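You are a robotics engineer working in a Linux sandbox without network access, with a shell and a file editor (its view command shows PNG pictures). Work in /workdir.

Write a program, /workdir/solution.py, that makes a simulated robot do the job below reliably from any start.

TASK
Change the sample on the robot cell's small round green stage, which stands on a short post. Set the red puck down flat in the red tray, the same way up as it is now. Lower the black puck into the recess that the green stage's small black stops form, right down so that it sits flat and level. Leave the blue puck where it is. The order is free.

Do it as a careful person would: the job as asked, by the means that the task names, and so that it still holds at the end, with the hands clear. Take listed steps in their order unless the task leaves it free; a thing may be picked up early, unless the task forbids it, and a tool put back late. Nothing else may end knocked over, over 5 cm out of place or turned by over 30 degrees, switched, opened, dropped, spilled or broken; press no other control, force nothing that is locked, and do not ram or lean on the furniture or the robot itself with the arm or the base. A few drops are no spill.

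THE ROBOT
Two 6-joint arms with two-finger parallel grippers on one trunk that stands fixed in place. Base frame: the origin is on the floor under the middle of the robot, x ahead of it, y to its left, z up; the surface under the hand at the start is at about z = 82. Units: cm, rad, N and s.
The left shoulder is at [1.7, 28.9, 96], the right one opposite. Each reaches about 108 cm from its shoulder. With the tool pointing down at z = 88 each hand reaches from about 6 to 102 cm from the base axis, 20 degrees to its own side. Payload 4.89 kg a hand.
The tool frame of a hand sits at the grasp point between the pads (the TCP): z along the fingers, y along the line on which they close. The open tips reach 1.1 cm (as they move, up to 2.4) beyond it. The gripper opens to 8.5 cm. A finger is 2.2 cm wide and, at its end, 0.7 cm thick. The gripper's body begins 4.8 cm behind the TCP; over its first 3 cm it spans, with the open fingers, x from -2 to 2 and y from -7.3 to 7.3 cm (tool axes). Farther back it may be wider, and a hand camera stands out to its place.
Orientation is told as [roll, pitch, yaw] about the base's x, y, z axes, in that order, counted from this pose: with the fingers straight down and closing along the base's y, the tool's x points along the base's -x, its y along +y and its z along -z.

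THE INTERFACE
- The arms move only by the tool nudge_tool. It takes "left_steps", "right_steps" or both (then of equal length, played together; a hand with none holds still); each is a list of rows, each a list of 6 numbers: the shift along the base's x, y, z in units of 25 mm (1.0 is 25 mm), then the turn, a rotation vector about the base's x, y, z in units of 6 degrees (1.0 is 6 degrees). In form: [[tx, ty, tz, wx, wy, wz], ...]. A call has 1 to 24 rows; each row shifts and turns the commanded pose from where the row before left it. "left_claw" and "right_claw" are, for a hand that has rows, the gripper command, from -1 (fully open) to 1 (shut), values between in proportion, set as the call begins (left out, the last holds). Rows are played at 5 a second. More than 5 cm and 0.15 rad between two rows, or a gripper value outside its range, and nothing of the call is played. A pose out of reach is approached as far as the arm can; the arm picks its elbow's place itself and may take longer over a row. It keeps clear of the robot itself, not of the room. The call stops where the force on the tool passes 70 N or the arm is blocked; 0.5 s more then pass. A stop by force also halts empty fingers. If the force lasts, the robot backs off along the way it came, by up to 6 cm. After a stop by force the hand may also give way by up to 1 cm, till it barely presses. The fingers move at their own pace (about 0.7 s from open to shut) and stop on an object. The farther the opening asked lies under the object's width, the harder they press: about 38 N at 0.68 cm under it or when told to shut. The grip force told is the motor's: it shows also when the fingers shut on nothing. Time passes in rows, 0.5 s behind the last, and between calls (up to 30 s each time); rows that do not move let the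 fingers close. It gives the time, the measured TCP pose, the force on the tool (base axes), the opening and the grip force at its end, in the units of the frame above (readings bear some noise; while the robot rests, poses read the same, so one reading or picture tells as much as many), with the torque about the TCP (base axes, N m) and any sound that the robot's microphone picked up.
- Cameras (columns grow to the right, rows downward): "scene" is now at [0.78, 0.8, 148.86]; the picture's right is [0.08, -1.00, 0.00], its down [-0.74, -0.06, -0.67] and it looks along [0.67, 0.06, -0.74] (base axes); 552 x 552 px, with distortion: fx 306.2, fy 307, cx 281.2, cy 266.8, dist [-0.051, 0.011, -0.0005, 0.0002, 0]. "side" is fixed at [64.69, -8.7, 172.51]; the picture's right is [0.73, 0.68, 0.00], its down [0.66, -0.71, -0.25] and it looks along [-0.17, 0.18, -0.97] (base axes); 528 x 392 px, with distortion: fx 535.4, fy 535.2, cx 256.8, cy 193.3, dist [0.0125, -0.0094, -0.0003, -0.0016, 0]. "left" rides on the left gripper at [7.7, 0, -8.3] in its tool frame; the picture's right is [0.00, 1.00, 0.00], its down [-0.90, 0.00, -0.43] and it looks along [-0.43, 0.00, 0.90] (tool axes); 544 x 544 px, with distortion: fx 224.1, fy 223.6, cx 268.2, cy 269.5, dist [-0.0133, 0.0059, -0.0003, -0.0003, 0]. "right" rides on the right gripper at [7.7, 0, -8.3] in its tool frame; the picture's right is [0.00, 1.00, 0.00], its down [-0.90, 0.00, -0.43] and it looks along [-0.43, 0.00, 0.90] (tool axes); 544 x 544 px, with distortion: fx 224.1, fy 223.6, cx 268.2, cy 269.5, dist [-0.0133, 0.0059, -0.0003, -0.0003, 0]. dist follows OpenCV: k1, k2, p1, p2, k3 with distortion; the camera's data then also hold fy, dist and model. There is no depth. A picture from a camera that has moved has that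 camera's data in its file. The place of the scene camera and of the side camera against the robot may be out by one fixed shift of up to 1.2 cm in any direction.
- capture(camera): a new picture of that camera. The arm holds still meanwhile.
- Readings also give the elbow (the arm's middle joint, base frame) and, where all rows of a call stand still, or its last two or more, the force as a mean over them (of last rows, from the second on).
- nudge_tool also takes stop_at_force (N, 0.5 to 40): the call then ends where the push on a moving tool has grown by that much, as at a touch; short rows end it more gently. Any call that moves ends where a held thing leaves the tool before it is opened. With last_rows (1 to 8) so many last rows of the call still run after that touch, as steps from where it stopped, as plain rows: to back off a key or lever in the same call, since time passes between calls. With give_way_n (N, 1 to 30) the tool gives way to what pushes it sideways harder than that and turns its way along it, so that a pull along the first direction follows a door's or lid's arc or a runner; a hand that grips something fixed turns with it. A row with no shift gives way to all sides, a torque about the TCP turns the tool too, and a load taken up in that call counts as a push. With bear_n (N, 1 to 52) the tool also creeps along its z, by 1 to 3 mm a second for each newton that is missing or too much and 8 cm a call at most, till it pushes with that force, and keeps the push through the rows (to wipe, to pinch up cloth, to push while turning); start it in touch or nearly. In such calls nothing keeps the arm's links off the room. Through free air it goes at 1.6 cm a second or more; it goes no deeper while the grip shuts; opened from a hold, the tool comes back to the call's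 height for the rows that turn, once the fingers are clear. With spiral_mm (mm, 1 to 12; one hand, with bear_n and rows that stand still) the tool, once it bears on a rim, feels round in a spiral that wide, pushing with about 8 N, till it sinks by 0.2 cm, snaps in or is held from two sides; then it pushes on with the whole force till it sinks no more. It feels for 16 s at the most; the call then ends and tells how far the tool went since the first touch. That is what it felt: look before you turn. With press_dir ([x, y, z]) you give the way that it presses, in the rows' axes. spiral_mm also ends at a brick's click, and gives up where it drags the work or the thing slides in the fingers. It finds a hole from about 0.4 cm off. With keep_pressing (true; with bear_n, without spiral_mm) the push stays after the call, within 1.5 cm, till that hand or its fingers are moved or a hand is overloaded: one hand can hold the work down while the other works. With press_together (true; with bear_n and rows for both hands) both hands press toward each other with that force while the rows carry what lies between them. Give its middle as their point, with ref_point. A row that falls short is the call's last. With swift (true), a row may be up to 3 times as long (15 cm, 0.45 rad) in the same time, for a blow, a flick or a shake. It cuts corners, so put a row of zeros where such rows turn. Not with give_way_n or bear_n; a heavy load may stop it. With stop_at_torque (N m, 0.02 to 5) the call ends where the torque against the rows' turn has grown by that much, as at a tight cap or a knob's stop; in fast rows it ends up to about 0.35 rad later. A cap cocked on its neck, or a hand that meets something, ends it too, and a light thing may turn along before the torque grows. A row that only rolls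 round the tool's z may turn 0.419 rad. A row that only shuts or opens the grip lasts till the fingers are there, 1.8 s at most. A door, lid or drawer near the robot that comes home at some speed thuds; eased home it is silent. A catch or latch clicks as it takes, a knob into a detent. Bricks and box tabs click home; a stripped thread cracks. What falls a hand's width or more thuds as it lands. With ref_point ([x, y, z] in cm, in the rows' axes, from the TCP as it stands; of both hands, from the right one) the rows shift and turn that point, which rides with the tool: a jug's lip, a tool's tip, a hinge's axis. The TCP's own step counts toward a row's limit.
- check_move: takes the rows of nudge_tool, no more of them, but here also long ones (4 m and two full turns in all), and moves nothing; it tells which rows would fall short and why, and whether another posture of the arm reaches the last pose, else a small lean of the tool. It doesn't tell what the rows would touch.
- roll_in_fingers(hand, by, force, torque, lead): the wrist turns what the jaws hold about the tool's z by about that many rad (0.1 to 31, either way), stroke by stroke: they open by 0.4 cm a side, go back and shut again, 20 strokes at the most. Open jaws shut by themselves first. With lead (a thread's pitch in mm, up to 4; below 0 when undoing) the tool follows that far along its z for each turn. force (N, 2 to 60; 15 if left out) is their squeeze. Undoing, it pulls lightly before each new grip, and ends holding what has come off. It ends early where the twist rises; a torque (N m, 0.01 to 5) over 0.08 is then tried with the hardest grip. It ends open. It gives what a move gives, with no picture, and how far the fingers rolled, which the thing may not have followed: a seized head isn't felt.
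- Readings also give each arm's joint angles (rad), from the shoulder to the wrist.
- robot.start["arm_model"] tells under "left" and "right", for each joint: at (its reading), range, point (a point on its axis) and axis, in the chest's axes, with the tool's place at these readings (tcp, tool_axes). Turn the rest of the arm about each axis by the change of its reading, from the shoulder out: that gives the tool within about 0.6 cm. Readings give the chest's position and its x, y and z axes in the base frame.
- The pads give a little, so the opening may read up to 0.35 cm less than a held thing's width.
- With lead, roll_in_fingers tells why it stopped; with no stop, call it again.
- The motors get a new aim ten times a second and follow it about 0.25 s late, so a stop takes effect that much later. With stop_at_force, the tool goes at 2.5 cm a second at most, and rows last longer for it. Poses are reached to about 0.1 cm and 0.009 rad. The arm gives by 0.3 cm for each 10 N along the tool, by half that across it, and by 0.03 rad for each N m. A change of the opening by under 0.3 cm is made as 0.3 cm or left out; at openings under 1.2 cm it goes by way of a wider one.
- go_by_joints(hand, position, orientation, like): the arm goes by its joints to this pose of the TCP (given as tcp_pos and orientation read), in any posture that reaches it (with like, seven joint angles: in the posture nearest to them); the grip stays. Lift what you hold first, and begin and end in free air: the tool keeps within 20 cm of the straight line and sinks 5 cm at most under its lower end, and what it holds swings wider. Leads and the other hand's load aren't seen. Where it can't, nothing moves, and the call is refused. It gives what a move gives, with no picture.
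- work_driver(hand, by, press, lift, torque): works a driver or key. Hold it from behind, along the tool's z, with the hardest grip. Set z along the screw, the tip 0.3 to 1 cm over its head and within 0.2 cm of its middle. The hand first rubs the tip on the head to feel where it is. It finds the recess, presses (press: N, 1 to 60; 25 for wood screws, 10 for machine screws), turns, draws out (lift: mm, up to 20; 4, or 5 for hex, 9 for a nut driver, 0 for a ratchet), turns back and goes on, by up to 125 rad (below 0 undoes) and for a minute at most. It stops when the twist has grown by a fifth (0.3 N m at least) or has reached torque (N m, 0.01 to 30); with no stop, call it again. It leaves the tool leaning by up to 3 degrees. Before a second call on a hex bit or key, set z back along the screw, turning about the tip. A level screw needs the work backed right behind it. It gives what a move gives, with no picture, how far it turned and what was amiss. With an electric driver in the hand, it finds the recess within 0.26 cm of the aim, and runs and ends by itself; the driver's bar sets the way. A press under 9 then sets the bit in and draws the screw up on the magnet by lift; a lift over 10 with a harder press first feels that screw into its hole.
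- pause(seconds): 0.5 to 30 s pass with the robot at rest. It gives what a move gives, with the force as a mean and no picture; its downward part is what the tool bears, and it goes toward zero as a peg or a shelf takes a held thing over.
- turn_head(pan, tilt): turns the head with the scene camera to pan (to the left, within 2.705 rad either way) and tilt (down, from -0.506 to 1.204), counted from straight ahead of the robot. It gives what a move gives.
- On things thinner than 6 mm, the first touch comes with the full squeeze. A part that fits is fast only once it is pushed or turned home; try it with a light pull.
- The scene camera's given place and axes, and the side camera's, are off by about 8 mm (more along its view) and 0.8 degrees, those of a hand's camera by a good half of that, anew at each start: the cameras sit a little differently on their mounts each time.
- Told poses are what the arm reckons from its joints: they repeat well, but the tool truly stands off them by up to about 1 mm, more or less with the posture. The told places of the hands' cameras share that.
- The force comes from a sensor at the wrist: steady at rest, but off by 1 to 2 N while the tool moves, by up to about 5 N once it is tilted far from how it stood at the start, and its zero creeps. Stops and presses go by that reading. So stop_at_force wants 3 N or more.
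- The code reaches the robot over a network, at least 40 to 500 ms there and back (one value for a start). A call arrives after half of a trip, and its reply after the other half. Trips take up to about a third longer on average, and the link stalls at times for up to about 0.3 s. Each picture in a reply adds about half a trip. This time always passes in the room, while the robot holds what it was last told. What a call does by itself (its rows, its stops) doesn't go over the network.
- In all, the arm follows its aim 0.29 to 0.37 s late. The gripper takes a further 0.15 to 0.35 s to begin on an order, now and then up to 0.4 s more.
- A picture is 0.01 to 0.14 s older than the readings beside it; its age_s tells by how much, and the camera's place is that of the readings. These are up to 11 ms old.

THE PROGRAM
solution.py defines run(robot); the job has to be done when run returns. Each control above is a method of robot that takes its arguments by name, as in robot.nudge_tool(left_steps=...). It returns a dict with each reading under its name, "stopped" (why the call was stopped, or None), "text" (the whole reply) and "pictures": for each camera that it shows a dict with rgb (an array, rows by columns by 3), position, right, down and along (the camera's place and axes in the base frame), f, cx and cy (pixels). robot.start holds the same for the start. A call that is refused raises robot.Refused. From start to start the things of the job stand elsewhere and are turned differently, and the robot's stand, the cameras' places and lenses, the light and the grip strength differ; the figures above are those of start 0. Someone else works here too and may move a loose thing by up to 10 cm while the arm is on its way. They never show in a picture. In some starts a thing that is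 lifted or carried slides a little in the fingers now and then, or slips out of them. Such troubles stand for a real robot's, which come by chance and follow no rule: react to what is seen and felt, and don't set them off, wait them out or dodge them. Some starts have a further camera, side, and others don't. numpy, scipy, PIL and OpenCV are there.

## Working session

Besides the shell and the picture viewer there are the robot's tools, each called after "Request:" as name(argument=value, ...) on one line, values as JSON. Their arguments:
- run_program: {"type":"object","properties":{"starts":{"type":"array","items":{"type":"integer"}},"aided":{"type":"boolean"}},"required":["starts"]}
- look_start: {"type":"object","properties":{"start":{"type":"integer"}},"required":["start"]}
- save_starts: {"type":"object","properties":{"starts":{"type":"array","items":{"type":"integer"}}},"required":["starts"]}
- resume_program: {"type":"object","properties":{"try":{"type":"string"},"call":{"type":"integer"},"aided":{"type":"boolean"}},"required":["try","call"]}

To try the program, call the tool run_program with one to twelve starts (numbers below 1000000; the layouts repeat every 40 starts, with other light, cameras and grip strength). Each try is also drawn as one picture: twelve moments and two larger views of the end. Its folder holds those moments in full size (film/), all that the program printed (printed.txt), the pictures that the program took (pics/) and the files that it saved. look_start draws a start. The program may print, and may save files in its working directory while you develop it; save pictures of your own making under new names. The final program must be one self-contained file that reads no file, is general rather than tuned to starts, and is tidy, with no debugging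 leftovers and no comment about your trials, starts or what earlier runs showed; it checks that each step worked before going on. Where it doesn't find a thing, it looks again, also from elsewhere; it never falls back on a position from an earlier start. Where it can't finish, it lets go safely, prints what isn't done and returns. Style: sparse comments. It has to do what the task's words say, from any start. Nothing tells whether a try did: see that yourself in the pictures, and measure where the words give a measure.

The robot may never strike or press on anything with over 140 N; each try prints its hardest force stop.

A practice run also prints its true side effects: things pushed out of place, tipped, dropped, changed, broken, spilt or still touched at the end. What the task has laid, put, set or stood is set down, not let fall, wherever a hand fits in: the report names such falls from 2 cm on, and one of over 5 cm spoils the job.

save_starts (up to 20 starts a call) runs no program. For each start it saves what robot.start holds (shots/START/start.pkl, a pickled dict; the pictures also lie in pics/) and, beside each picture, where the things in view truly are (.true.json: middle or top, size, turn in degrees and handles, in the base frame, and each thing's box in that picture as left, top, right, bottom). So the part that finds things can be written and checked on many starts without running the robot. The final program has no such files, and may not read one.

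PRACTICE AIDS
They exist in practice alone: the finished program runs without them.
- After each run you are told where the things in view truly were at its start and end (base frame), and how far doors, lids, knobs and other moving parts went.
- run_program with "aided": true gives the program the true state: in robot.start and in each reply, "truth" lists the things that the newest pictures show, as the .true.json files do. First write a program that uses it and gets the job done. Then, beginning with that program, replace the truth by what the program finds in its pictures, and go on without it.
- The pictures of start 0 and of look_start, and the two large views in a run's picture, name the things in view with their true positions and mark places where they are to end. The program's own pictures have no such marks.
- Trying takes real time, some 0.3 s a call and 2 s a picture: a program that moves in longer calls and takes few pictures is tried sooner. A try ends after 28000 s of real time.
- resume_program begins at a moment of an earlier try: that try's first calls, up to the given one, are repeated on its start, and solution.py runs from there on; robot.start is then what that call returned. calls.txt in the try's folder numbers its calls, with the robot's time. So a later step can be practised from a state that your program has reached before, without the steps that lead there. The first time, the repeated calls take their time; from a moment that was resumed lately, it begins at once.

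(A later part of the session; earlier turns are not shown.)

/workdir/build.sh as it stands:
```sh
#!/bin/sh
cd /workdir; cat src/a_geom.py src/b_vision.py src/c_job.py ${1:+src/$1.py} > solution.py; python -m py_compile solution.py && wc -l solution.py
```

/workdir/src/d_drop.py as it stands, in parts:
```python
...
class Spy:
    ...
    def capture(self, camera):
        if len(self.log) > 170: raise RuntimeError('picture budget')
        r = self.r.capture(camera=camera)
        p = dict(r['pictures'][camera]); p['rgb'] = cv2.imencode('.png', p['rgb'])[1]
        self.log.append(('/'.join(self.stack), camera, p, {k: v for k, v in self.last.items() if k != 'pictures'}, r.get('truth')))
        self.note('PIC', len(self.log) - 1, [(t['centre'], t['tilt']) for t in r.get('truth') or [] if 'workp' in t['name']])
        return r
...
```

View /workdir/v/t1033.png

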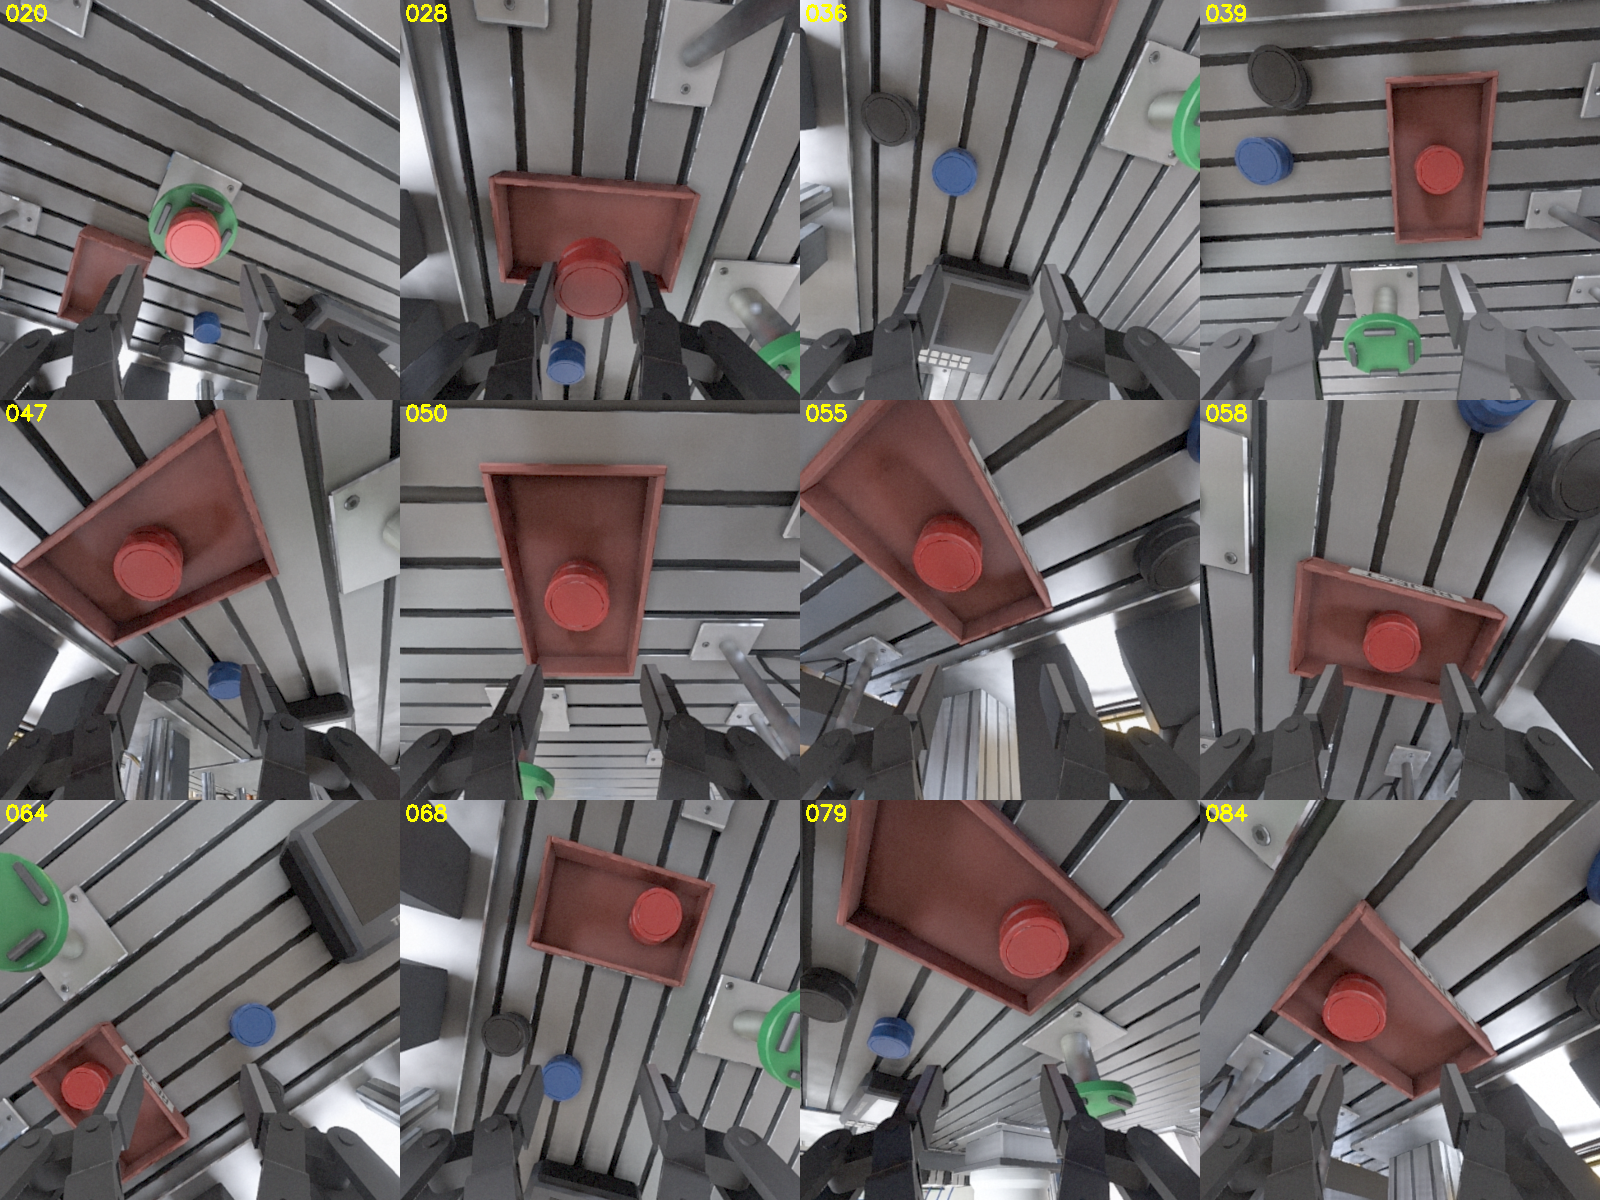

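```bash
cd /workdir && ./build.sh d_spy && cat src/a_geom.py
```

```text
1494 solution.py
"""Change the sample on the green stage: red puck into the red tray, black puck into the recess.

Lengths are cm. A hand pose is (x, y, z, yaw, lean); lean tips the tool about the line on which
the fingers close. A solid is an upright prism (x, y, yaw, half x, half y, rounding, foot, top).
"""
import heapq
from collections import namedtuple
from contextlib import suppress

import cv2
import numpy as np
from scipy.optimize import least_squares
from scipy.spatial.transform import Rotation

HANDS = ("left", "right")
THINGS = ("tray", "red", "blue", "black")
CHANNELS = ("red", "green", "blue")
UP = np.array([0.0, 0.0, 1.0])
TOOL_DOWN = np.diag([-1.0, 1.0, -1.0])

TABLE_Z = 82.0
PUCK_R, PUCK_H, PUCK_RING, PUCK_GROOVE, PUCK_BEVEL = 2.0, 2.5, 1.59, 0.11, 0.033
STAGE_RISE, STAGE_R, STAGE_THICK, POST_R = 8.0, 3.6, 0.65, 1.4
STOP_HALF, STOP_H, RECESS_PLAY = (0.25, 1.2), 0.6, 0.3
TRAY_HALF, TRAY_H, TRAY_WALL, TRAY_FLOOR = np.array([7.0, 4.25]), 2.5, 0.5, 0.4
SLOT_PITCH = 4.0
LOOSE_H = 3.4

# The cell's fittings as boxes (x0, x1, y0, y1, foot, top), measured from the foot of the stage;
# x runs along the table's slots, away from the control panel. A sensor is a plate, a post and a head.
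SENSORS = [(-17.9, -10.0, 12.2), (-21.3, -20.7, 13.2), (-24.8, 0.1, 11.2), (-17.0, 10.8, 8.2)]
FITTINGS = np.array([
    [-26.3, 40.3, -50.0, -25.8, 0.0, 0.9],      # conveyor: base plate
    [-8.4, -2.0, -41.0, -28.4, 0.0, 16.2],      # supports and motor
    [2.5, 9.5, -41.0, -28.6, 0.0, 11.0],
    [1.8, 10.4, -41.0, -27.3, 9.8, 18.7],
    [14.4, 17.1, -31.0, -27.9, 0.0, 20.0],
    [19.2, 24.8, -41.0, -29.0, 0.0, 18.3],
    [-15.5, 34.0, -43.0, -31.5, 18.5, 23.2],    # belt
    [-14.5, 4.5, -38.5, -33.6, 22.0, 27.4],     # pusher and its hoses
    [-3.0, 12.0, -50.0, -36.0, 0.0, 28.5],
    [-23.5, -14.2, -46.5, -32.4, 0.0, 29.0],    # columns
    [31.0, 40.0, -47.0, -32.4, 0.0, 24.0],
    [-31.0, -22.0, 19.0, 50.0, 0.0, 14.2],      # row of sensors
    [-22.0, 8.0, 33.0, 62.0, 0.0, 23.0],        # second stage and funnel
    [8.0, 36.0, 40.0, 64.0, 0.0, 34.0],         # cabinet
    [28.0, 52.0, 9.0, 34.0, 0.0, 75.0],         # the cell's robot
    [4.0, 30.0, 14.0, 29.0, 59.0, 85.0],
    [7.0, 15.0, 18.0, 25.2, 42.0, 60.0],
    [19.9, 27.0, -17.4, -4.6, 0.0, 3.4],        # teach pendant
    [27.0, 40.5, -18.3, -4.6, 0.0, 3.4],
    [-4.1, 4.1, -4.1, 4.1, 0.0, 0.7],           # foot of the stage
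] + [box for x, y, top in SENSORS for box in (
    [x - 2.5, x + 2.5, y - 1.8, y + 1.8, 0.0, 0.5],
    [x - 3.9, x + 0.7, y - 0.8, y + 0.8, 0.0, top - 1.0],
    [x - 1.9, x + 2.5, y - 1.2, y + 1.2, top - 3.0, top],
)])
WORK_AREA = (-16.0, 27.0, -26.0, 8.0)
TABLE_AREA = (-31.0, 45.0, -31.0, 45.0)

UPPER_ARM, FOREARM, UPPER_OFFSET, WRIST_OFFSET, WRIST_LINK, HAND_LENGTH = 42.5, 39.2, 13.8, 13.3, 10.0, 24.2
MAX_STRETCH, MAX_TWIST, MAX_LEAN = 80.6, 2.75, 1.15
CAMERA_AT = np.array([7.7, 0.0, -8.3])
CAMERA_AXES = np.array([[0.0, -0.903, -0.43], [1.0, 0.0, 0.0], [0.0, -0.43, 0.903]])
FULL_OPEN, SQUEEZE, FINGER_HALF = 8.5, 1.2, 1.1
ROW_SHIFT, ROW_TURN = 2.5, np.radians(6)
SAFE_Z, PARK, HOVER = 122.0, np.array([32.0, 38.0, 126.0, 0.0, 0.0]), 5.0

# How well an outline has to match, and the prices by which moves are compared.
FAINT, SURE = 0.2, 0.33
REGRIP_PRICE, SWAP_PRICE, FAIR_PRICE, SLIDE_PRICE, DEAD_END_PRICE = 1.0, 1.5, 2.2, 2.5, 12.0
PATIENCE, RETRIES = 24, 5

Move = namedtuple("Move", "price held take put goal")


class Trouble(Exception):
    """A step did not work out; the job goes on from a fresh look."""
    weight = 1


class Impasse(Trouble):
    """Trouble that another try is less likely to mend."""
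    weight = 7


def unit(v):
    return v / (np.linalg.norm(v, axis=-1, keepdims=True) + 1e-9)


def wrap(angle):
    return (angle + np.pi) % (2 * np.pi) - np.pi


def heading(angle):
    return np.stack([np.cos(angle), np.sin(angle), np.zeros_like(angle)], -1)


def turn_z(angle):
    return Rotation.from_rotvec([0.0, 0.0, angle]).as_matrix()


def grid(*axes):
    return np.stack(np.meshgrid(*axes, indexing="ij"), -1).reshape(-1, len(axes))


def raised(poses, by):
    return poses + np.array([0.0, 0.0, by, 0.0, 0.0])


def tool_axes(poses):
    ahead, side = heading(poses[..., 3]), heading(poses[..., 3] + np.pi / 2)
    along = ahead * np.sin(poses[..., 4:]) - UP * np.cos(poses[..., 4:])
    return np.stack([np.cross(side, along), side, along], -1)


def beyond_corner(u, v):
    return np.sqrt(np.maximum(u, 0) ** 2 + np.maximum(v, 0) ** 2) + np.minimum(np.maximum(u, v), 0)


def gap(points, solids, radii=0.0, headroom=1.0):
    """Signed distance from each point or ball to the nearest solid; room above a solid counts headroom-fold."""
    x, y, z, radii = (np.asarray(values, np.float32) for values in (*np.moveaxis(points, -1, 0), radii))
    least = np.full(x.shape, 99.0, np.float32)
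    for cx, cy, yaw, hx, hy, rounding, foot, top in np.asarray(solids, np.float32):
        c, s = np.cos(yaw), np.sin(yaw)
        u, v = abs((x - cx) * c + (y - cy) * s) - hx, abs((y - cy) * c - (x - cx) * s) - hy
        flat, tall = beyond_corner(u, v) - rounding, np.maximum(foot - z, z - top)
        least = np.minimum(least, np.maximum(beyond_corner(flat, tall) - radii, headroom * (z - top - radii)))
    return least


def in_sight(eye, points, solids):
    steps = np.linspace(0.03, 0.9, 30)[:, None]
    rays = points[..., None, :] + (eye - points)[..., None, :] * steps
    return gap(rays, solids).min(-1) > 0.1


def floor_under(points, solids, ceiling):
    """The height of the table, or of the highest solid below the ceiling, at each point."""
    floors = np.array(points[..., 2])
    for solid in solids:
        if solid[7] < ceiling + 1:
            covered = gap(points, [[*solid[:6], -999, 999]]) < 0
            floors[covered] = np.maximum(floors[covered], min(solid[7], ceiling))
    return floors


def slab(top):
    return [0, 0, 0, 300, 300, 0, 0, top]


def tip_reach(width):
    return np.sqrt(5.715 ** 2 - (width / 2 - 0.51) ** 2) - 3.28


def finger_balls(width):
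    """The fingers' ends as balls (x, y, z, radius) in the tool frame."""
    tip, pad = tip_reach(width), width / 2
    balls = [(x, pad + 0.35, tip - 0.35, 0.4) for x in (-0.8, 0, 0.8)]
    balls += [(x, pad + 0.65, tip - back, 0.7) for x in (-0.55, 0.55) for back in (1.25, 2.2, 3.1)]
    return np.array(balls + [(x, -y, z, r) for x, y, z, r in balls])


def gripper_balls(width):
    """The rest of the hand, with its camera, as balls in the tool frame."""
    tip, pad = tip_reach(width), width / 2
    balls = [(x, pad + 1.0, tip - 4.8, 1.2) for x in (-0.7, 0.7)]
    for t in (0.0, 0.33, 0.67, 1.0):
        balls.append((0, (pad + 1.8) * (1 - t) + 5.9 * t, (tip - 5.4) * (1 - t) - 8.2 * t, 1.55))
    balls += [(0, 2.3, -6.8, 2.1), (-4.5, 0.7, -9.7, 1.5), (-4.5, 0.7, -12.0, 1.5)]
    balls += [(x, -y, z, r) for x, y, z, r in balls]
    balls += [(0, 0, -6.8, 2.1), (8.15, 0, -9.4, 2.1), (5.4, 0, -11.2, 1.1), (0, 0, -10.5, 3.8), (0, 0, -13.5, 4.0)]
    return np.array(balls + [(0, 0, -back, 4.3) for back in (16.5, 19.5, 22.5, 26.0)])


def rim_basis(axis):
    first = unit(np.cross(axis, [0.0, 1.0, 0.0] if abs(axis[1]) < 0.8 else UP))
    return first, np.cross(axis, first)


def ring(axis, count):
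    first, second = rim_basis(axis)
    angles = np.linspace(0, 2 * np.pi, count, endpoint=False)[:, None]
    return first * np.cos(angles) + second * np.sin(angles)


def tumbled_axes():
    """Ways in which a fallen puck may rest: flat, propped up on something or on its side."""
    propped = unit(heading(np.radians(np.arange(0, 360, 45))) + 1.2 * UP)
    return np.r_[[UP], propped, heading(np.radians(np.arange(0, 180, 20)))]


class Puck:
    """A puck's middle and the direction of its top face."""

    def __init__(self, centre, axis=UP):
        self.centre, self.axis = np.array(centre, float), unit(np.array(axis, float))

    @property
    def tilt(self):
        return np.arccos(min(abs(self.axis[2]), 1.0))

    @property
    def lying(self):
        return self.tilt > np.pi / 4

    @property
    def half_height(self):
        return PUCK_H / 2 * np.cos(self.tilt) + PUCK_R * np.sin(self.tilt)

    @property
    def width(self):
        """Between the fingers, for a puck in the tool frame."""
        return PUCK_H if abs(self.axis[1]) > 0.5 else 2 * PUCK_R

    def rim(self):
        return self.centre + ring(self.axis, 8) * PUCK_R

    def solids(self):
        x, y, z = self.centre
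        shape = (np.arctan2(self.axis[1], self.axis[0]), PUCK_H / 2, PUCK_R, 0) if self.lying else (0, 0, 0, PUCK_R)
        return [[x, y, *shape, z - self.half_height, z + self.half_height]]

    def balls(self):
        rims = [self.centre + ring(self.axis, 8) * (PUCK_R - 0.2) + self.axis * end for end in (-1.05, 1.05)]
        return np.c_[np.concatenate(rims), np.full(16, 0.3)]

    def seen_from(self, origin, axes):
        return Puck((self.centre - origin) @ axes, self.axis @ axes)

    def placed(self, origin, axes):
        return Puck(origin + axes @ self.centre, axes @ self.axis)


class Tray:
    def __init__(self, foot, yaw):
        self.foot, self.yaw = np.array(foot, float), yaw

    @property
    def centre(self):
        return self.foot + UP * TRAY_H / 2

    def border(self, margin, height):
        square = np.r_[grid(np.linspace(-1, 1, 14), [-1, 1], [1]), grid([-1, 1], np.linspace(-0.8, 0.8, 8), [1])]
        return self.foot + square * np.r_[TRAY_HALF + margin, height] @ turn_z(self.yaw).T

    def solids(self):
        walls = [[*self.foot[:2], self.yaw, *TRAY_HALF, 0, self.foot[2], self.foot[2] + TRAY_FLOOR]]
        for k in (0, 1):
            half = np.where(np.arange(2) == k, TRAY_WALL / 2, TRAY_HALF)
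            for sign in (-1, 1):
                middle = self.foot + turn_z(self.yaw)[:, k] * sign * (TRAY_HALF[k] - TRAY_WALL / 2)
                walls.append([*middle[:2], self.yaw, *half, 0, self.foot[2], self.foot[2] + TRAY_H])
        return walls

    def inside(self, point):
        """How far a point lies within the end walls and within the side walls."""
        return TRAY_HALF - TRAY_WALL - abs((point - self.foot) @ turn_z(self.yaw))[:2]


class Cell:
    """The foot of the stage and the direction of the table's slots."""

    def __init__(self, foot, yaw):
        self.foot, self.yaw = np.array(foot, float), yaw

    @property
    def seat(self):
        return self.foot + UP * STAGE_RISE

    def points(self, area, step, height=0.0):
        local = grid(np.arange(area[0], area[1], step), np.arange(area[2], area[3], step), [height])
        return self.foot + local @ turn_z(self.yaw).T

    def fittings(self):
        middle = np.c_[FITTINGS[:, :2].mean(1), FITTINGS[:, 2:4].mean(1)] @ turn_z(self.yaw)[:2, :2].T
        half = (FITTINGS[:, [1, 3]] - FITTINGS[:, [0, 2]]) / 2
        ones = np.ones(len(FITTINGS))
        return np.c_[middle + self.foot[:2], ones * self.yaw, half, ones * 0, FITTINGS[:, 4:] + self.foot[2]].tolist()

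    def stage(self):
        x, y, z = self.seat
        out = PUCK_R + RECESS_PLAY + STOP_HALF[0]
        stops = [[*(self.seat + heading(way) * out)[:2], way, *STOP_HALF, 0, z, z + STOP_H]
                 for way in self.yaw + np.arange(4) * np.pi / 2]
        return stops + [[x, y, 0, 0, 0, POST_R, self.foot[2], z], [x, y, 0, 0, 0, STAGE_R, z - STAGE_THICK, z]]


class Arm:
    """Reach and clearance of one arm, for many poses at a time."""

    def __init__(self, hand, start):
        model = start["arm_model"][hand]
        self.base = np.array(start["chest position"]) + np.array(model["point"][0]) @ np.array(start["chest axes"])
        self.inward = -np.sign(self.base[1])

    def bearing(self, point):
        way = point[..., :2] - self.base[:2]
        offset = np.arcsin(np.minimum(WRIST_OFFSET / np.linalg.norm(way, axis=-1), 1))
        return np.arctan2(way[..., 1], way[..., 0]) - self.inward * offset

    def unwind(self, poses):
        poses = np.array(poses, float)
        bearing = self.bearing(poses)
        poses[..., 3] = bearing + wrap(poses[..., 3] - bearing)
        return poses

    def joints(self, poses):
        along = tool_axes(poses)[..., 2]
        wrist = poses[..., :3] - HAND_LENGTH * along
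        bearing = self.bearing(wrist)
        left = heading(bearing + np.pi / 2)
        bend = wrist - WRIST_LINK * unit(np.cross(along, left))
        return wrist, bend, bend - self.inward * WRIST_OFFSET * left, bearing

    def spare_reach(self, poses):
        """Stretch left over; below zero where the arm cannot take the pose."""
        _, _, end, bearing = self.joints(poses)
        stretch = np.linalg.norm(end - self.base, axis=-1)
        fine = (abs(poses[..., 3] - bearing) < MAX_TWIST) & (stretch > 25)
        return np.where(fine, MAX_STRETCH - stretch, -9.0)

    def link_balls(self, poses):
        wrist, bend, end, bearing = self.joints(poses)
        left = heading(bearing + np.pi / 2)
        way = unit(end - self.base)
        stretch = np.minimum(np.linalg.norm(end - self.base, axis=-1, keepdims=True), UPPER_ARM + FOREARM)
        near = (UPPER_ARM ** 2 - FOREARM ** 2 + stretch ** 2) / (2 * stretch)
        elbow = self.base + way * near + np.cross(way, left) * np.sqrt(np.maximum(UPPER_ARM ** 2 - near ** 2, 0))
        offset = self.inward * UPPER_OFFSET * left
        links = [(wrist, bend, np.linspace(0, 1.2, 4), 4.4), (bend, end, np.linspace(0.2, 0.7, 3), 4.8),
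                 (end, elbow, np.array([0.0, 1.0]), 7.0), (end, elbow, np.linspace(0.12, 0.88, 9), 5.2),
                 (elbow, elbow + offset, np.linspace(0.4, 1.1, 3), 6.5),
                 (elbow + offset, self.base + offset, np.linspace(0.1, 0.6, 5), 6.0)]
        centres = [a[:, None] + (b - a)[:, None] * t[:, None] for a, b, t, _ in links]
        return np.concatenate(centres, 1), np.concatenate([np.full(len(t), r) for _, _, t, r in links])

    def clearance(self, poses, width, solids, extra=(), headroom=1.0):
        """Least gap to the solids; the headroom is for the fingertips and for the extra balls near them."""
        axes = tool_axes(poses)

        def least(balls, factor):
            return gap(poses[:, None, :3] + balls[:, :3] @ axes.transpose(0, 2, 1), solids, balls[:, 3], factor).min(1)

        centres, radii = self.link_balls(poses)
        gaps = [least(np.array([*finger_balls(width), *extra]), headroom), least(gripper_balls(width), 1.0),
                gap(centres, solids, radii + 0.8).min(1)]
        return np.where(self.spare_reach(poses) < 0, -9.0, np.min(gaps, 0))


def pose_distance(a, b):
    return np.linalg.norm((a - b) * [1, 1, 1, 9, 20], axis=-1)


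def line(start, goal, step):
    count = int(pose_distance(start, goal) / step) + 2
    return np.linspace(start, goal, count)


def find_path(start, goal, clearance, rng):
    """Shortest chain of straight moves that keeps a margin, or None."""
    ends = np.array([start, goal])
    near = [raised(ends, by) for by in (2.5, 5, 9, 14, 20)]
    near += [ends - np.c_[tool_axes(ends)[..., 2] * by, np.zeros((2, 2))] for by in (5, 10, 16)]
    between = start + rng.uniform(-0.1, 1.1, (300, 5)) * (goal - start)
    between += rng.normal(0, 1, (300, 5)) * [7, 7, 5, 0.4, 0.15] + [-3, 0, 6, 0, 0.05]
    pool = np.concatenate(near + [between])
    pool_gaps, end_gaps = clearance(pool), clearance(ends)
    for margin in (1.8, 1.0, 0.4):
        nodes = np.r_[ends, pool[pool_gaps > margin][:60]]
        to_goal = pose_distance(nodes, goal)
        queue, done, budget = [(0.0, 0.0, [0])], set(), 350
        while queue and budget:
            _, cost, chain = heapq.heappop(queue)
            if chain[-1] in done:
                continue
            if len(chain) > 1:
                budget -= 1
                poses = line(nodes[chain[-2]], nodes[chain[-1]], 1.0)
                # The margin tapers off toward an end that is itself in close quarters.
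                ramps = end_gaps - 0.15 + 0.25 * np.maximum(pose_distance(poses[:, None], ends) - 2, 0)
                if (clearance(poses) < np.minimum(margin, ramps.min(1))).any():
                    continue
            if chain[-1] == 1:
                return nodes[chain[1:]]
            done.add(chain[-1])
            for k, step in enumerate(pose_distance(nodes, nodes[chain[-1]]) + 3):
                if k not in done:
                    heapq.heappush(queue, (cost + step + 1.3 * to_goal[k], cost + step, chain + [k]))
    return None


def grips():
    """Ways to hold a puck, each as the puck in the tool frame, with a price."""
    tip, options = tip_reach(2 * PUCK_R), []
    # Across the wall at any lean, so deep that the tips just clear the ground, or else the stops.
    for lean in np.radians(np.arange(-180, 180, 10)):
        sin, cos = np.sin(lean), np.cos(lean)
        axis, price = -np.array([sin, 0.0, cos]), 0.3 * abs(sin) + 1.5 * max(abs(sin) - 0.42, 0)
        for bite, clear, surcharge in ((1.25, 0.35, 0.0), (0.75, STOP_H + 0.3, 0.25)):
            offset = (PUCK_H / 2 - clear - bite * abs(cos) - FINGER_HALF * abs(sin)) * (abs(cos) > np.cos(MAX_LEAN))
            options.append((Puck(UP * (tip - bite) + axis * np.sign(cos) * offset, axis), price + surcharge))
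    # High on the wall, for close quarters in the tray, and by the faces of a lying puck.
    for sign in (-1, 1):
        options.append((Puck(UP * (tip + 0.4), sign * UP), 1.0))
        for out, price in ((-1.0, 0.5), (0.45, 1.0)):
            options.append((Puck(UP * (tip_reach(PUCK_H) + out), [0, sign, 0]), price))
    return options


def poses_for(held, puck):
    """The hand poses that bring a held puck to where this one is."""
    upright = np.arctan2(-held.axis[0], -held.axis[2])
    azimuth = np.arctan2(puck.axis[1], puck.axis[0])
    if held.width == PUCK_H:
        turns = grid([azimuth - held.axis[1] * np.pi / 2], np.linspace(-1, 1, 7 * (puck.tilt > 1.3)))
    else:
        yaws = azimuth + np.array([0, np.pi]) if puck.tilt > 0.25 else np.radians(np.arange(0, 360, 10))
        turns = np.c_[yaws, upright - np.arctan2(heading(yaws) @ puck.axis, puck.axis[2])]
    poses = np.c_[np.tile(puck.centre, (len(turns), 1)), wrap(turns)]
    poses = poses[abs(poses[:, 4]) < MAX_LEAN]
    poses[:, :3] -= tool_axes(poses) @ held.centre
    return poses


def fingertip_poses(point):
    """The hand poses in which the lowest edge of the shut fingers is at this point."""
    turns = grid(np.radians(np.arange(0, 360, 10)), np.linspace(-1.1, 1.1, 23))
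    poses = np.c_[np.tile(point, (len(turns), 1)), turns]
    edges = np.sign(poses[:, 4:]) * [FINGER_HALF, 0, 0] + UP * tip_reach(0.0)
    poses[:, :3] -= np.einsum("nij,nj->ni", tool_axes(poses), edges)
    return poses
```

Request:
run_program(starts=[1033], aided=true)

```text
start 1033: the program ran to its end; ended at 207 s after 95 calls; force stops 0; side effects: none; picture: runs/033_start1033/film.png
truly, at the start (base frame, cm): round workpiece middle [69.9, 12.3, 91.2], turned -5.0 degrees; reject tray top [62.7, -2.0, 82.4], turned 85.0 degrees; round workpiece middle [74.5, -10.6, 83.2], turned 86.0 degrees; first cell pick-up nest top [69.9, 12.3, 90.0], turned -5.0 degrees; reject tray middle [62.7, -2.0, 83.2], turned 85.0 degrees; round workpiece middle [78.0, -4.9, 83.2], turned 20.0 degrees; first cell master button middle [35.5, 16.1, 76.5], slid to -0.0 (shut 0.0, open 0.4); first robot wrist middle [83.0, 32.8, 143.0], turned to 0.0 degrees (shut -100.0, open 30.0); first cell teach button middle [34.0, 24.6, 76.5], slid to -0.0 (shut 0.0, open 0.4); first cell emergency stop middle [29.3, 16.7, 78.8], slid to 0.0 (shut 0.0, open 1.0); first cell motors button middle [34.5, 30.1, 76.5], slid to -0.0 (shut 0.0, open 0.4)
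truly, at the end (base frame, cm): round workpiece middle [62.8, -2.0, 83.6], turned 39.0 degrees; reject tray top [62.7, -2.0, 82.4], turned 85.0 degrees; round workpiece middle [69.9, 12.4, 91.2], turned 86.0 degrees; first cell pick-up nest top [69.9, 12.3, 90.0], turned -5.0 degrees
truly, parts that move: first cell master button slides from 0 (shut) to 4 (open) mm: -0 at the start, -0 to -0 on the way, -0 at the end; first robot wrist turns from -100 (shut) to 30 (open) degrees: 0 at the start, 0 to 0 on the way, 0 at the end; first cell teach button slides from 0 (shut) to 4 (open) mm: -0 at the start, -0 to -0 on the way, -0 at the end; first cell emergency stop slides from 0 (shut) to 10 (open) mm: 0 at the start, 0 to 0 on the way, 0 at the end; first cell motors button slides from 0 (shut) to 4 (open) mm: -0 at the start, -0 to -0 on the way, -0 at the end; first robot turret turns from -70 (shut) to 70 (open) degrees: 0 at the start, 0 to 0 on the way, 0 at the end; first cell start button slides from 0 (shut) to 4 (open) mm: -0 at the start, -0 to -0 on the way, -0 at the end; first cell home button slides from 0 (shut) to 4 (open) mm: -0 at the start, -0 to -0 on the way, -0 at the end
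Starting over with the red puck: the left hand did not arrive: stopped in row 7 (left hand): the held thing left the tool.
The red puck sits flat in the red tray.
The black puck sits flat in the recess of the stage.
```

```bash
cd /workdir && sed -n 1,200p runs/033_start1033/trace.txt | cut -c1-250 | sed -n 25,110p
```

```text
  24.7    plan:red -> 0.43 held [-0. -0. -1.] take [ 5.5  69.92 12.25 93.14 -1.22  0.  ] put [ 5.5  62.76 -2.04 85.54 -0.    0.  ] [0. 0. 1.] [1.1s]
  29.5    . nudge l [70.7, 6.08, 96.4] [-0.001, 0.18, -1.337] 5.52 0.0 [-1.3, 0.2, 0.7] 
  31.0    . nudge l [69.92, 12.24, 98.23] [0.002, -0.006, -1.222] 5.52 0.0 [-0.7, -0.9, 0.8] 
  31.0    PIC 5 [([69.9, 12.3, 91.2], 0), ([74.5, -10.6, 83.2], 0), ([78.0, -4.9, 83.2], 0)]
  31.0     fit_puck:red -> (Puck([69.94 12.28 91.25],[0. 0. 1.]), 0.87) [0.1s]
  31.0     search:black -> (Puck([ 74.58 -10.32  83.25],[0. 0. 1.]), 0.28) [0.3s]
  31.0    anything_moved -> False [0.4s]
  31.0   approach:red -> ([69.94 12.28 93.14 -1.22  0.  ], Puck([0.   0.   1.89],[-0. -0. -1.])) [1.6s]
  35.2   . nudge l [69.95, 12.22, 93.07] [-0.002, 0.007, -1.222] 5.52 0.1 [0.0, -0.2, 0.0] 
  36.8   . nudge l [69.94, 12.21, 93.08] [0.0, 0.007, -1.222] 3.99 38.0 [0.3, -0.1, 0.7] 
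  39.8   . nudge l [69.93, 12.23, 98.18] [-0.002, 0.007, -1.222] 3.99 7.3 [0.0, -0.1, -0.3] 
  39.8  pick:red -> None [1.6s]
  39.8    plan:red -> 0.12 held [-0. -0. -1.] take [0. 0. 0. 0. 0. 0.] put [ 5.5  62.76 -2.04 85.54 -0.    0.  ] [0. 0. 1.] [0.7s]
  42.6    . nudge l [69.65, 8.22, 99.46] [0.0, -0.089, -0.632] 3.99 38.0 [0.2, -0.6, 0.0] 
  44.8    . nudge l [63.0, -1.75, 90.89] [-0.002, 0.0, -0.015] 2.85 0.2 [0.4, -0.4, 0.9] ['stopped in row 7 (left hand): the held thing left the tool; the commanded pose is now the measured one']
  44.8   carry TROUBLE the left hand did not arrive: stopped in row 7 (left hand): the held thing left the tool
  44.8  place TROUBLE the left hand did not arrive: stopped in row 7 (left hand): the held thing left the tool
  46.5   . pause l [63.01, -1.74, 90.89] [-0.003, 0.0, -0.015] 2.85 0.0 [0.5, -0.1, 1.0] 
  47.9   . nudge l [63.01, -1.74, 90.9] [-0.003, 0.0, -0.015] 5.52 0.0 [0.6, -0.1, 0.8] 
  47.9  recover -> None [0.0s]
  47.9  in_place:red -> False [0.0s]
  50.2     . nudge l [69.09, 7.58, 99.39] [0.005, -0.16, 0.327] 5.52 0.1 [-0.9, -0.4, 0.5] 
  50.2     PIC 6 [([63.9, 0.1, 83.6], 0), ([74.5, -10.6, 83.2], 0), ([78.0, -4.9, 83.2], 0)]
  54.0     . nudge l [72.32, 6.44, 99.18] [-0.007, -0.391, 1.644] 5.52 0.1 [-0.3, 0.0, 1.0] 
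  54.0     PIC 7 [([63.9, 0.1, 83.6], 0), ([74.5, -10.6, 83.2], 0), ([78.0, -4.9, 83.2], 0)]
  54.0     search:red -> (Puck([63.93  0.   83.65],[0. 0. 1.]), 0.66) [2.2s]
  58.6     . nudge l [66.45, 1.62, 91.61] [0.005, -0.359, 1.012] 5.52 0.1 [-0.1, 0.1, 1.8] 
  58.6     PIC 8 [([63.9, 0.1, 83.6], 0), ([74.5, -10.6, 83.2], 0), ([78.0, -4.9, 83.2], 0)]
  62.4     . nudge l [64.51, 1.24, 93.48] [0.0, -0.23, -0.321] 5.52 0.1 [1.1, 0.3, 1.0] 
  65.8     . nudge l [65.38, -2.34, 91.53] [-0.004, -0.398, -1.648] 5.52 0.2 [0.6, 0.7, -0.2] 
  65.8     PIC 9 [([63.9, 0.1, 83.6], 0), ([74.5, -10.6, 83.2], 0), ([78.0, -4.9, 83.2], 0)]
  68.9     . nudge l [66.22, 0.13, 91.7] [0.002, -0.412, -0.557] 5.52 0.1 [0.0, -0.6, 1.3] 
  68.9     PIC 10 [([63.9, 0.1, 83.6], 0), ([74.5, -10.6, 83.2], 0), ([78.0, -4.9, 83.2], 0)]
  68.9      fit_puck:red -> (Puck([63.9   0.09 83.65],[0. 0. 1.]), 0.72) [0.0s]
  68.9     measure_puck:red -> (Puck([63.9   0.09 83.65],[0. 0. 1.]), 0.72) [3.9s]
  68.9     top_end -> [0. 0. 1.] [0.0s]
  68.9    plan:red -> 0.99 held [ 0.34 -0.   -0.94] take [ 5.5  64.38 -0.08 85.78 -0.35 -0.35] put [ 5.5  63.24 -2.22 85.78 -0.35 -0.35] [0. 0. 1.] [7.9s]
  76.7    . nudge l [64.31, -0.14, 90.73] [0.002, 0.347, -0.352] 5.52 0.2 [-0.5, 0.8, -1.1] 
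  76.7    PIC 11 [([63.9, 0.1, 83.6], 0), ([74.5, -10.6, 83.2], 0), ([78.0, -4.9, 83.2], 0)]
  76.7     fit_puck:red -> (Puck([63.96  0.07 83.65],[0. 0. 1.]), 0.76) [0.1s]
  76.7     search:black -> (Puck([ 52.37 -12.47  84.15],[0. 0. 1.]), 0.12) [0.3s]
  76.7    anything_moved -> False [0.3s]
  76.7   approach:red -> ([64.44 -0.11 85.78 -0.35 -0.35], Puck([-0.25  0.    2.17],[ 0.34 -0.   -0.94])) [8.3s]
  80.8   . nudge l [64.48, -0.13, 85.8] [-0.007, 0.347, -0.347] 5.52 0.0 [-1.2, 0.8, -0.1] 
  82.4   . nudge l [64.48, -0.14, 85.82] [-0.007, 0.347, -0.347] 3.96 37.8 [-0.8, 0.5, 0.4] 
  85.2   . nudge l [64.49, -0.12, 90.77] [0.002, 0.347, -0.344] 3.96 37.8 [-0.9, 0.5, -1.3] 
  85.2  pick:red -> None [8.3s]
  85.2    plan:red -> 0.05 held [ 0.34 -0.   -0.94] take [0. 0. 0. 0. 0. 0.] put [ 5.5  63.24 -2.22 85.78 -0.35 -0.35] [0. 0. 1.] [0.7s]
  87.2    . nudge l [63.27, -2.23, 90.75] [0.002, 0.349, -0.344] 3.96 37.7 [-0.5, 0.9, -1.2] 
  87.2    PIC 12 [([62.7, -2.0, 88.3], 0), ([74.5, -10.6, 83.2], 0), ([78.0, -4.9, 83.2], 0)]
  87.2    fit_held -> (Puck([-0.3   0.    2.46],[ 0.33 -0.   -0.94]), 0.60) [0.3s]
  87.2     search:black -> (Puck([ 53.07 -11.89  84.15],[0. 0. 1.]), 0.12) [0.2s]
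  87.2    anything_moved -> False [0.3s]
  87.2   carry -> Puck([62.76 -2.04 83.65],[0. 0. 1.]) [1.4s]
  90.7    . nudge l [63.27, -2.23, 87.38] [0.002, 0.347, -0.352] 3.96 37.7 [-0.5, 0.6, -0.6] 
  90.7    PIC 13 [([62.7, -2.0, 85.0], 0), ([74.5, -10.6, 83.2], 0), ([78.0, -4.9, 83.2], 0)]
  90.7    fit_held -> (Puck([-0.2   0.    2.34],[ 0.33  0.   -0.94]), 0.74) [0.3s]
  92.5    . nudge l [63.28, -2.2, 86.94] [-0.004, 0.33, -0.354] 3.96 38.0 [-0.8, 0.1, -0.7] 
  94.8    . nudge l [63.3, -2.22, 86.11] [-0.005, 0.33, -0.354] 3.96 37.4 [-1.2, -0.3, -0.3] ["stopped in row 8 (left hand): the force on the tool changed by as much as was asked; the commanded pose now lies on the row's line, as far along as the too
  94.8    PIC 14 [([62.8, -2.0, 83.7], 1), ([74.5, -10.6, 83.2], 0), ([78.0, -4.9, 83.2], 0)]
  94.8    fit_held -> (Puck([-0.2   0.    2.34],[ 0.33  0.   -0.94]), 0.72) [0.3s]
  94.8   touch_down -> True [0.7s]
  97.0   . nudge l [63.3, -2.22, 86.11] [-0.005, 0.33, -0.354] 5.52 0.0 [-1.6, -0.4, -0.6] 
  99.9   . nudge l [63.31, -2.24, 90.76] [0.005, 0.33, -0.344] 5.52 0.0 [-1.0, 0.0, -1.4] 
  99.9  place -> None [2.1s]
 102.2   . nudge l [65.41, -2.06, 89.73] [0.0, -0.148, -0.817] 5.52 0.1 [-0.6, 0.0, 0.1] 
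 102.2   PIC 15 [([62.8, -2.0, 83.6], 0), ([74.5, -10.6, 83.2], 0), ([78.0, -4.9, 83.2], 0)]
 107.8   . nudge l [64.51, 0.82, 92.77] [0.005, -0.499, 1.502] 5.52 0.1 [-0.1, -1.2, 1.4] 
 107.8   PIC 16 [([62.8, -2.0, 83.6], 0), ([74.5, -10.6, 83.2], 0), ([78.0, -4.9, 83.2], 0)]
 111.5   . nudge l [64.27, -1.06, 94.73] [0.004, -0.506, 0.1] 5.52 0.1 [1.3, 0.2, 2.7] 
 115.0   . nudge l [64.04, -3.09, 96.61] [0.003, -0.508, -1.307] 5.52 0.1 [1.0, 0.4, 1.4] 
 117.6   . nudge l [62.56, -6.28, 92.51] [-0.005, -0.443, -2.25] 5.52 0.1 [0.6, 0.1, -0.4] 
 117.6   PIC 17 [([62.8, -2.0, 83.6], 0), ([74.5, -10.6, 83.2], 0), ([78.0, -4.9, 83.2], 0)]
 117.6    fit_puck:red -> (Puck([62.79 -2.07 83.65],[0. 0. 1.]), 0.67) [0.0s]
 117.6   measure_puck:red -> (Puck([62.79 -2.07 83.65],[0. 0. 1.]), 0.67) [3.7s]
 117.6   top_end -> [0. 0. 1.] [0.0s]
 117.6    search:black -> (Puck([ 74.64 -10.58  83.25],[0. 0. 1.]), 0.39) [0.2s]
 117.6   anything_moved -> False [0.2s]
 117.6  in_place:red -> True [4.4s]
 117.6  in_place:black -> False [0.0s]
 117.6    plan:black -> 0.56 held [-0.34 -0.   -0.94] take [  5.5   74.96 -10.19  85.38  -2.27   0.35] put [ 5.5  70.23 12.67 93.38 -2.27  0.35] [0. 0. 1.] [0.8s]
 124.9    . nudge l [74.94, -10.22, 90.26] [-0.002, -0.347, -2.269] 5.52 0.1 [0.4, -0.7, -0.7] 
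 124.9    PIC 18 [([62.8, -2.0, 83.6], 0), ([74.5, -10.6, 83.2], 0), ([78.0, -4.9, 83.2], 0)]
 124.9     fit_puck:blue -> (Puck([78.04 -4.87 83.25],[0. 0. 1.]), 0.72) [0.0s]
 124.9     fit_puck:red -> (Puck([62.67 -2.07 83.65],[0. 0. 1.]), 0.48) [0.0s]
 124.9     fit_puck:black -> (Puck([ 74.64 -10.64  83.25],[0. 0. 1.]), 0.28) [0.1s]
```

```bash
cd /workdir && cat > solution.py <<'E'
def run(robot):
    s = robot.start
    print({k: s.get(k) for k in ('clock','left_tcp_pos','left_orientation','left_force','left_ft_torque','left_grip_width','left_grasp_force','stopped')})
    print([l for l in s['text'].splitlines() if not l.startswith(('left','right','clock','chest','head'))])
    r = robot.capture(camera='left')
    print([(t['name'], t['centre'], t.get('tilt')) for t in r.get('truth') or [] if 'centre' in t and ('workp' in t['name'] or 'tray' in t['name'])])
E
```

```text
(no output)
```

Request:
resume_program(try="032_start1033", call=23, aided=true)

```text
start 1033: the program ran to its end; ended at 48 s after 1 calls; force stops 0; side effects: cell1 piece is still touched; picture: runs/034_start1033/film.png
truly, at the start (base frame, cm): round workpiece middle [69.9, 12.3, 91.2], turned -5.0 degrees; reject tray top [62.7, -2.0, 82.4], turned 85.0 degrees; round workpiece middle [74.5, -10.6, 83.2], turned 86.0 degrees; first cell pick-up nest top [69.9, 12.3, 90.0], turned -5.0 degrees; reject tray middle [62.7, -2.0, 83.2], turned 85.0 degrees; round workpiece middle [78.0, -4.9, 83.2], turned 20.0 degrees; first cell master button middle [35.5, 16.1, 76.5], slid to -0.0 (shut 0.0, open 0.4); first robot wrist middle [83.0, 32.8, 143.0], turned to 0.0 degrees (shut -100.0, open 30.0); first cell teach button middle [34.0, 24.6, 76.5], slid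 to -0.0 (shut 0.0, open 0.4); first cell emergency stop middle [29.3, 16.7, 78.8], slid to 0.0 (shut 0.0, open 1.0); first cell motors button middle [34.5, 30.1, 76.5], slid to -0.0 (shut 0.0, open 0.4)
truly, at the end (base frame, cm): round workpiece middle [62.8, -2.0, 83.6], turned 58.0 degrees; reject tray top [62.7, -2.0, 82.4], turned 85.0 degrees; round workpiece middle [74.5, -10.6, 83.2], turned 86.0 degrees; first cell pick-up nest top [69.9, 12.3, 90.0], turned -5.0 degrees; reject tray middle [62.7, -2.0, 83.2], turned 85.0 degrees; round workpiece middle [78.0, -4.9, 83.2], turned 20.0 degrees; first cell master button middle [35.5, 16.1, 76.5], slid to -0.0 (shut 0.0, open 0.4); teach pendant middle [98.4, -1.7, 83.7], turned -8.0 degrees; first cell emergency stop middle [29.3, 16.7, 78.8], slid to 0.0 (shut 0.0, open 1.0); first cell teach button middle [34.0, 24.6, 76.5], slid to -0.0 (shut 0.0, open 0.4); first cell motors button middle [34.5, 30.1, 76.5], slid to -0.0 (shut 0.0, open 0.4)
truly, parts that move: first cell master button slides from 0 (shut) to 4 (open) mm: -0 at the start, -0 to -0 on the way, -0 at the end; first robot wrist turns from -100 (shut) to 30 (open) degrees: 0 at the start, 0 to 0 on the way, 0 at the end; first cell teach button slides from 0 (shut) to 4 (open) mm: -0 at the start, -0 to -0 on the way, -0 at the end; first cell emergency stop slides from 0 (shut) to 10 (open) mm: 0 at the start, 0 to 0 on the way, 0 at the end; first cell motors button slides from 0 (shut) to 4 (open) mm: -0 at the start, -0 to -0 on the way, -0 at the end; first robot turret turns from -70 (shut) to 70 (open) degrees: 0 at the start, 0 to 0 on the way, 0 at the end
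{'clock': 48.0, 'left_tcp_pos': [62.77, -2.11, 87.26], 'left_orientation': [0.0, 0.0, 0.0], 'left_force': [0.4, -0.4, 1.5], 'left_ft_torque': [-0.05, 0.0, 0.0], 'left_grip_width': 2.85, 'left_grasp_force': 0.8, 'stopped': "stopped in row 10 (left hand): the force on the tool changed by as much as was asked; the commanded pose now lies on the row's line, as far along as the tool got"}
["stopped in row 10 (left hand): the force on the tool changed by as much as was asked; the commanded pose now lies on the row's line, as far along as the tool got"]
[('round workpiece', [62.8, -2.0, 83.6], 0), ('round workpiece', [74.5, -10.6, 83.2], 0), ('reject tray', [62.7, -2.0, 83.2], 0), ('round workpiece', [78.0, -4.9, 83.2], 0)]
```

Request:
resume_program(try="032_start1033", call=44, aided=true)

```text
start 1033: the program ran to its end; ended at 96 s after 1 calls; force stops 0; side effects: none; picture: runs/035_start1033/film.png
truly, at the start (base frame, cm): round workpiece middle [69.9, 12.3, 91.2], turned -5.0 degrees; reject tray top [62.7, -2.0, 82.4], turned 85.0 degrees; round workpiece middle [74.5, -10.6, 83.2], turned 86.0 degrees; first cell pick-up nest top [69.9, 12.3, 90.0], turned -5.0 degrees; reject tray middle [62.7, -2.0, 83.2], turned 85.0 degrees; round workpiece middle [78.0, -4.9, 83.2], turned 20.0 degrees; first cell master button middle [35.5, 16.1, 76.5], slid to -0.0 (shut 0.0, open 0.4); first robot wrist middle [83.0, 32.8, 143.0], turned to 0.0 degrees (shut -100.0, open 30.0); first cell teach button middle [34.0, 24.6, 76.5], slid to -0.0 (shut 0.0, open 0.4); first cell emergency stop middle [29.3, 16.7, 78.8], slid to 0.0 (shut 0.0, open 1.0); first cell motors button middle [34.5, 30.1, 76.5], slid to -0.0 (shut 0.0, open 0.4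)
truly, at the end (base frame, cm): round workpiece middle [63.1, -5.5, 83.6], turned 63.0 degrees; reject tray top [62.7, -2.0, 82.4], turned 85.0 degrees; round workpiece middle [74.5, -10.6, 83.2], turned 86.0 degrees; first cell pick-up nest top [69.9, 12.3, 90.0], turned -5.0 degrees; reject tray middle [62.7, -2.0, 83.2], turned 85.0 degrees; round workpiece middle [78.0, -4.9, 83.2], turned 20.0 degrees; first cell master button middle [35.5, 16.1, 76.5], slid to -0.0 (shut 0.0, open 0.4); teach pendant middle [98.4, -1.7, 83.7], turned -8.0 degrees; first cell emergency stop middle [29.3, 16.7, 78.8], slid to 0.0 (shut 0.0, open 1.0); first cell teach button middle [34.0, 24.6, 76.5], slid to -0.0 (shut 0.0, open 0.4); first cell motors button middle [34.5, 30.1, 76.5], slid to -0.0 (shut 0.0, open 0.4)
truly, parts that move: first cell master button slides from 0 (shut) to 4 (open) mm: -0 at the start, -0 to -0 on the way, -0 at the end; first robot wrist turns from -100 (shut) to 30 (open) degrees: 0 at the start, 0 to 0 on the way, 0 at the end; first cell teach button slides from 0 (shut) to 4 (open) mm: -0 at the start, -0 to -0 on the way, -0 at the end; first cell emergency stop slides from 0 (shut) to 10 (open) mm: 0 at the start, 0 to 0 on the way, 0 at the end; first cell motors button slides from 0 (shut) to 4 (open) mm: -0 at the start, -0 to -0 on the way, -0 at the end
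{'clock': 95.5, 'left_tcp_pos': [62.78, -2.01, 89.7], 'left_orientation': [0.0, 0.0, -2.965], 'left_force': [0.4, -0.9, 0.5], 'left_ft_torque': [0.13, 0.05, 0.01], 'left_grip_width': 5.55, 'left_grasp_force': 0.1, 'stopped': None}
['taken']
[('round workpiece', [63.1, -5.5, 83.6], 0), ('round workpiece', [74.5, -10.6, 83.2], 0), ('reject tray', [62.7, -2.0, 83.2], 0), ('round workpiece', [78.0, -4.9, 83.2], 0)]
```

Request:
resume_program(try="032_start1033", call=45, aided=true)

```text
start 1033: the program ran to its end; ended at 99 s after 1 calls; force stops 0; side effects: cell1 piece is still touched; picture: runs/036_start1033/film.png
truly, at the start (base frame, cm): round workpiece middle [69.9, 12.3, 91.2], turned -5.0 degrees; reject tray top [62.7, -2.0, 82.4], turned 85.0 degrees; round workpiece middle [74.5, -10.6, 83.2], turned 86.0 degrees; first cell pick-up nest top [69.9, 12.3, 90.0], turned -5.0 degrees; reject tray middle [62.7, -2.0, 83.2], turned 85.0 degrees; round workpiece middle [78.0, -4.9, 83.2], turned 20.0 degrees; first cell master button middle [35.5, 16.1, 76.5], slid to -0.0 (shut 0.0, open 0.4); first robot wrist middle [83.0, 32.8, 143.0], turned to 0.0 degrees (shut -100.0, open 30.0); first cell teach button middle [34.0, 24.6, 76.5], slid to -0.0 (shut 0.0, open 0.4); first cell emergency stop middle [29.3, 16.7, 78.8], slid to 0.0 (shut 0.0, open 1.0); first cell motors button middle [34.5, 30.1, 76.5], slid to -0.0 (shut 0.0, open 0.4)
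truly, at the end (base frame, cm): round workpiece middle [63.1, -5.5, 83.6], turned 63.0 degrees; reject tray top [62.7, -2.0, 82.4], turned 85.0 degrees; round workpiece middle [74.5, -10.6, 83.2], turned 86.0 degrees; first cell pick-up nest top [69.9, 12.3, 90.0], turned -5.0 degrees; reject tray middle [62.7, -2.0, 83.2], turned 85.0 degrees; round workpiece middle [78.0, -4.9, 83.2], turned 20.0 degrees; first cell master button middle [35.5, 16.1, 76.5], slid to -0.0 (shut 0.0, open 0.4); teach pendant middle [98.4, -1.7, 83.7], turned -8.0 degrees; first cell emergency stop middle [29.3, 16.7, 78.8], slid to 0.0 (shut 0.0, open 1.0); first cell teach button middle [34.0, 24.6, 76.5], slid to -0.0 (shut 0.0, open 0.4); first cell motors button middle [34.5, 30.1, 76.5], slid to -0.0 (shut 0.0, open 0.4)
truly, parts that move: first cell master button slides from 0 (shut) to 4 (open) mm: -0 at the start, -0 to -0 on the way, -0 at the end; first robot wrist turns from -100 (shut) to 30 (open) degrees: 0 at the start, 0 to 0 on the way, 0 at the end; first cell teach button slides from 0 (shut) to 4 (open) mm: -0 at the start, -0 to -0 on the way, -0 at the end; first cell emergency stop slides from 0 (shut) to 10 (open) mm: 0 at the start, 0 to 0 on the way, 0 at the end; first cell motors button slides from 0 (shut) to 4 (open) mm: -0 at the start, -0 to -0 on the way, -0 at the end
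{'clock': 98.6, 'left_tcp_pos': [62.84, -2.01, 86.88], 'left_orientation': [0.003, 0.0, -2.965], 'left_force': [-0.2, -0.3, 2.4], 'left_ft_torque': [0.03, -0.01, 0.0], 'left_grip_width': 5.55, 'left_grasp_force': 0.2, 'stopped': "stopped in row 10 (left hand): the force on the tool changed by as much as was asked; the commanded pose now lies on the row's line, as far along as the tool got"}
["stopped in row 10 (left hand): the force on the tool changed by as much as was asked; the commanded pose now lies on the row's line, as far along as the tool got"]
[('round workpiece', [63.1, -5.5, 83.6], 0), ('round workpiece', [74.5, -10.6, 83.2], 0), ('reject tray', [62.7, -2.0, 83.2], 0), ('round workpiece', [78.0, -4.9, 83.2], 0)]
```

```bash
cd /workdir && ./build.sh && md5sum solution.py good_032.py
```

```text
1441 solution.py
1a241cf6bc00e7c83af0c9ea5f2f0308  solution.py
1a241cf6bc00e7c83af0c9ea5f2f0308  good_032.py
```

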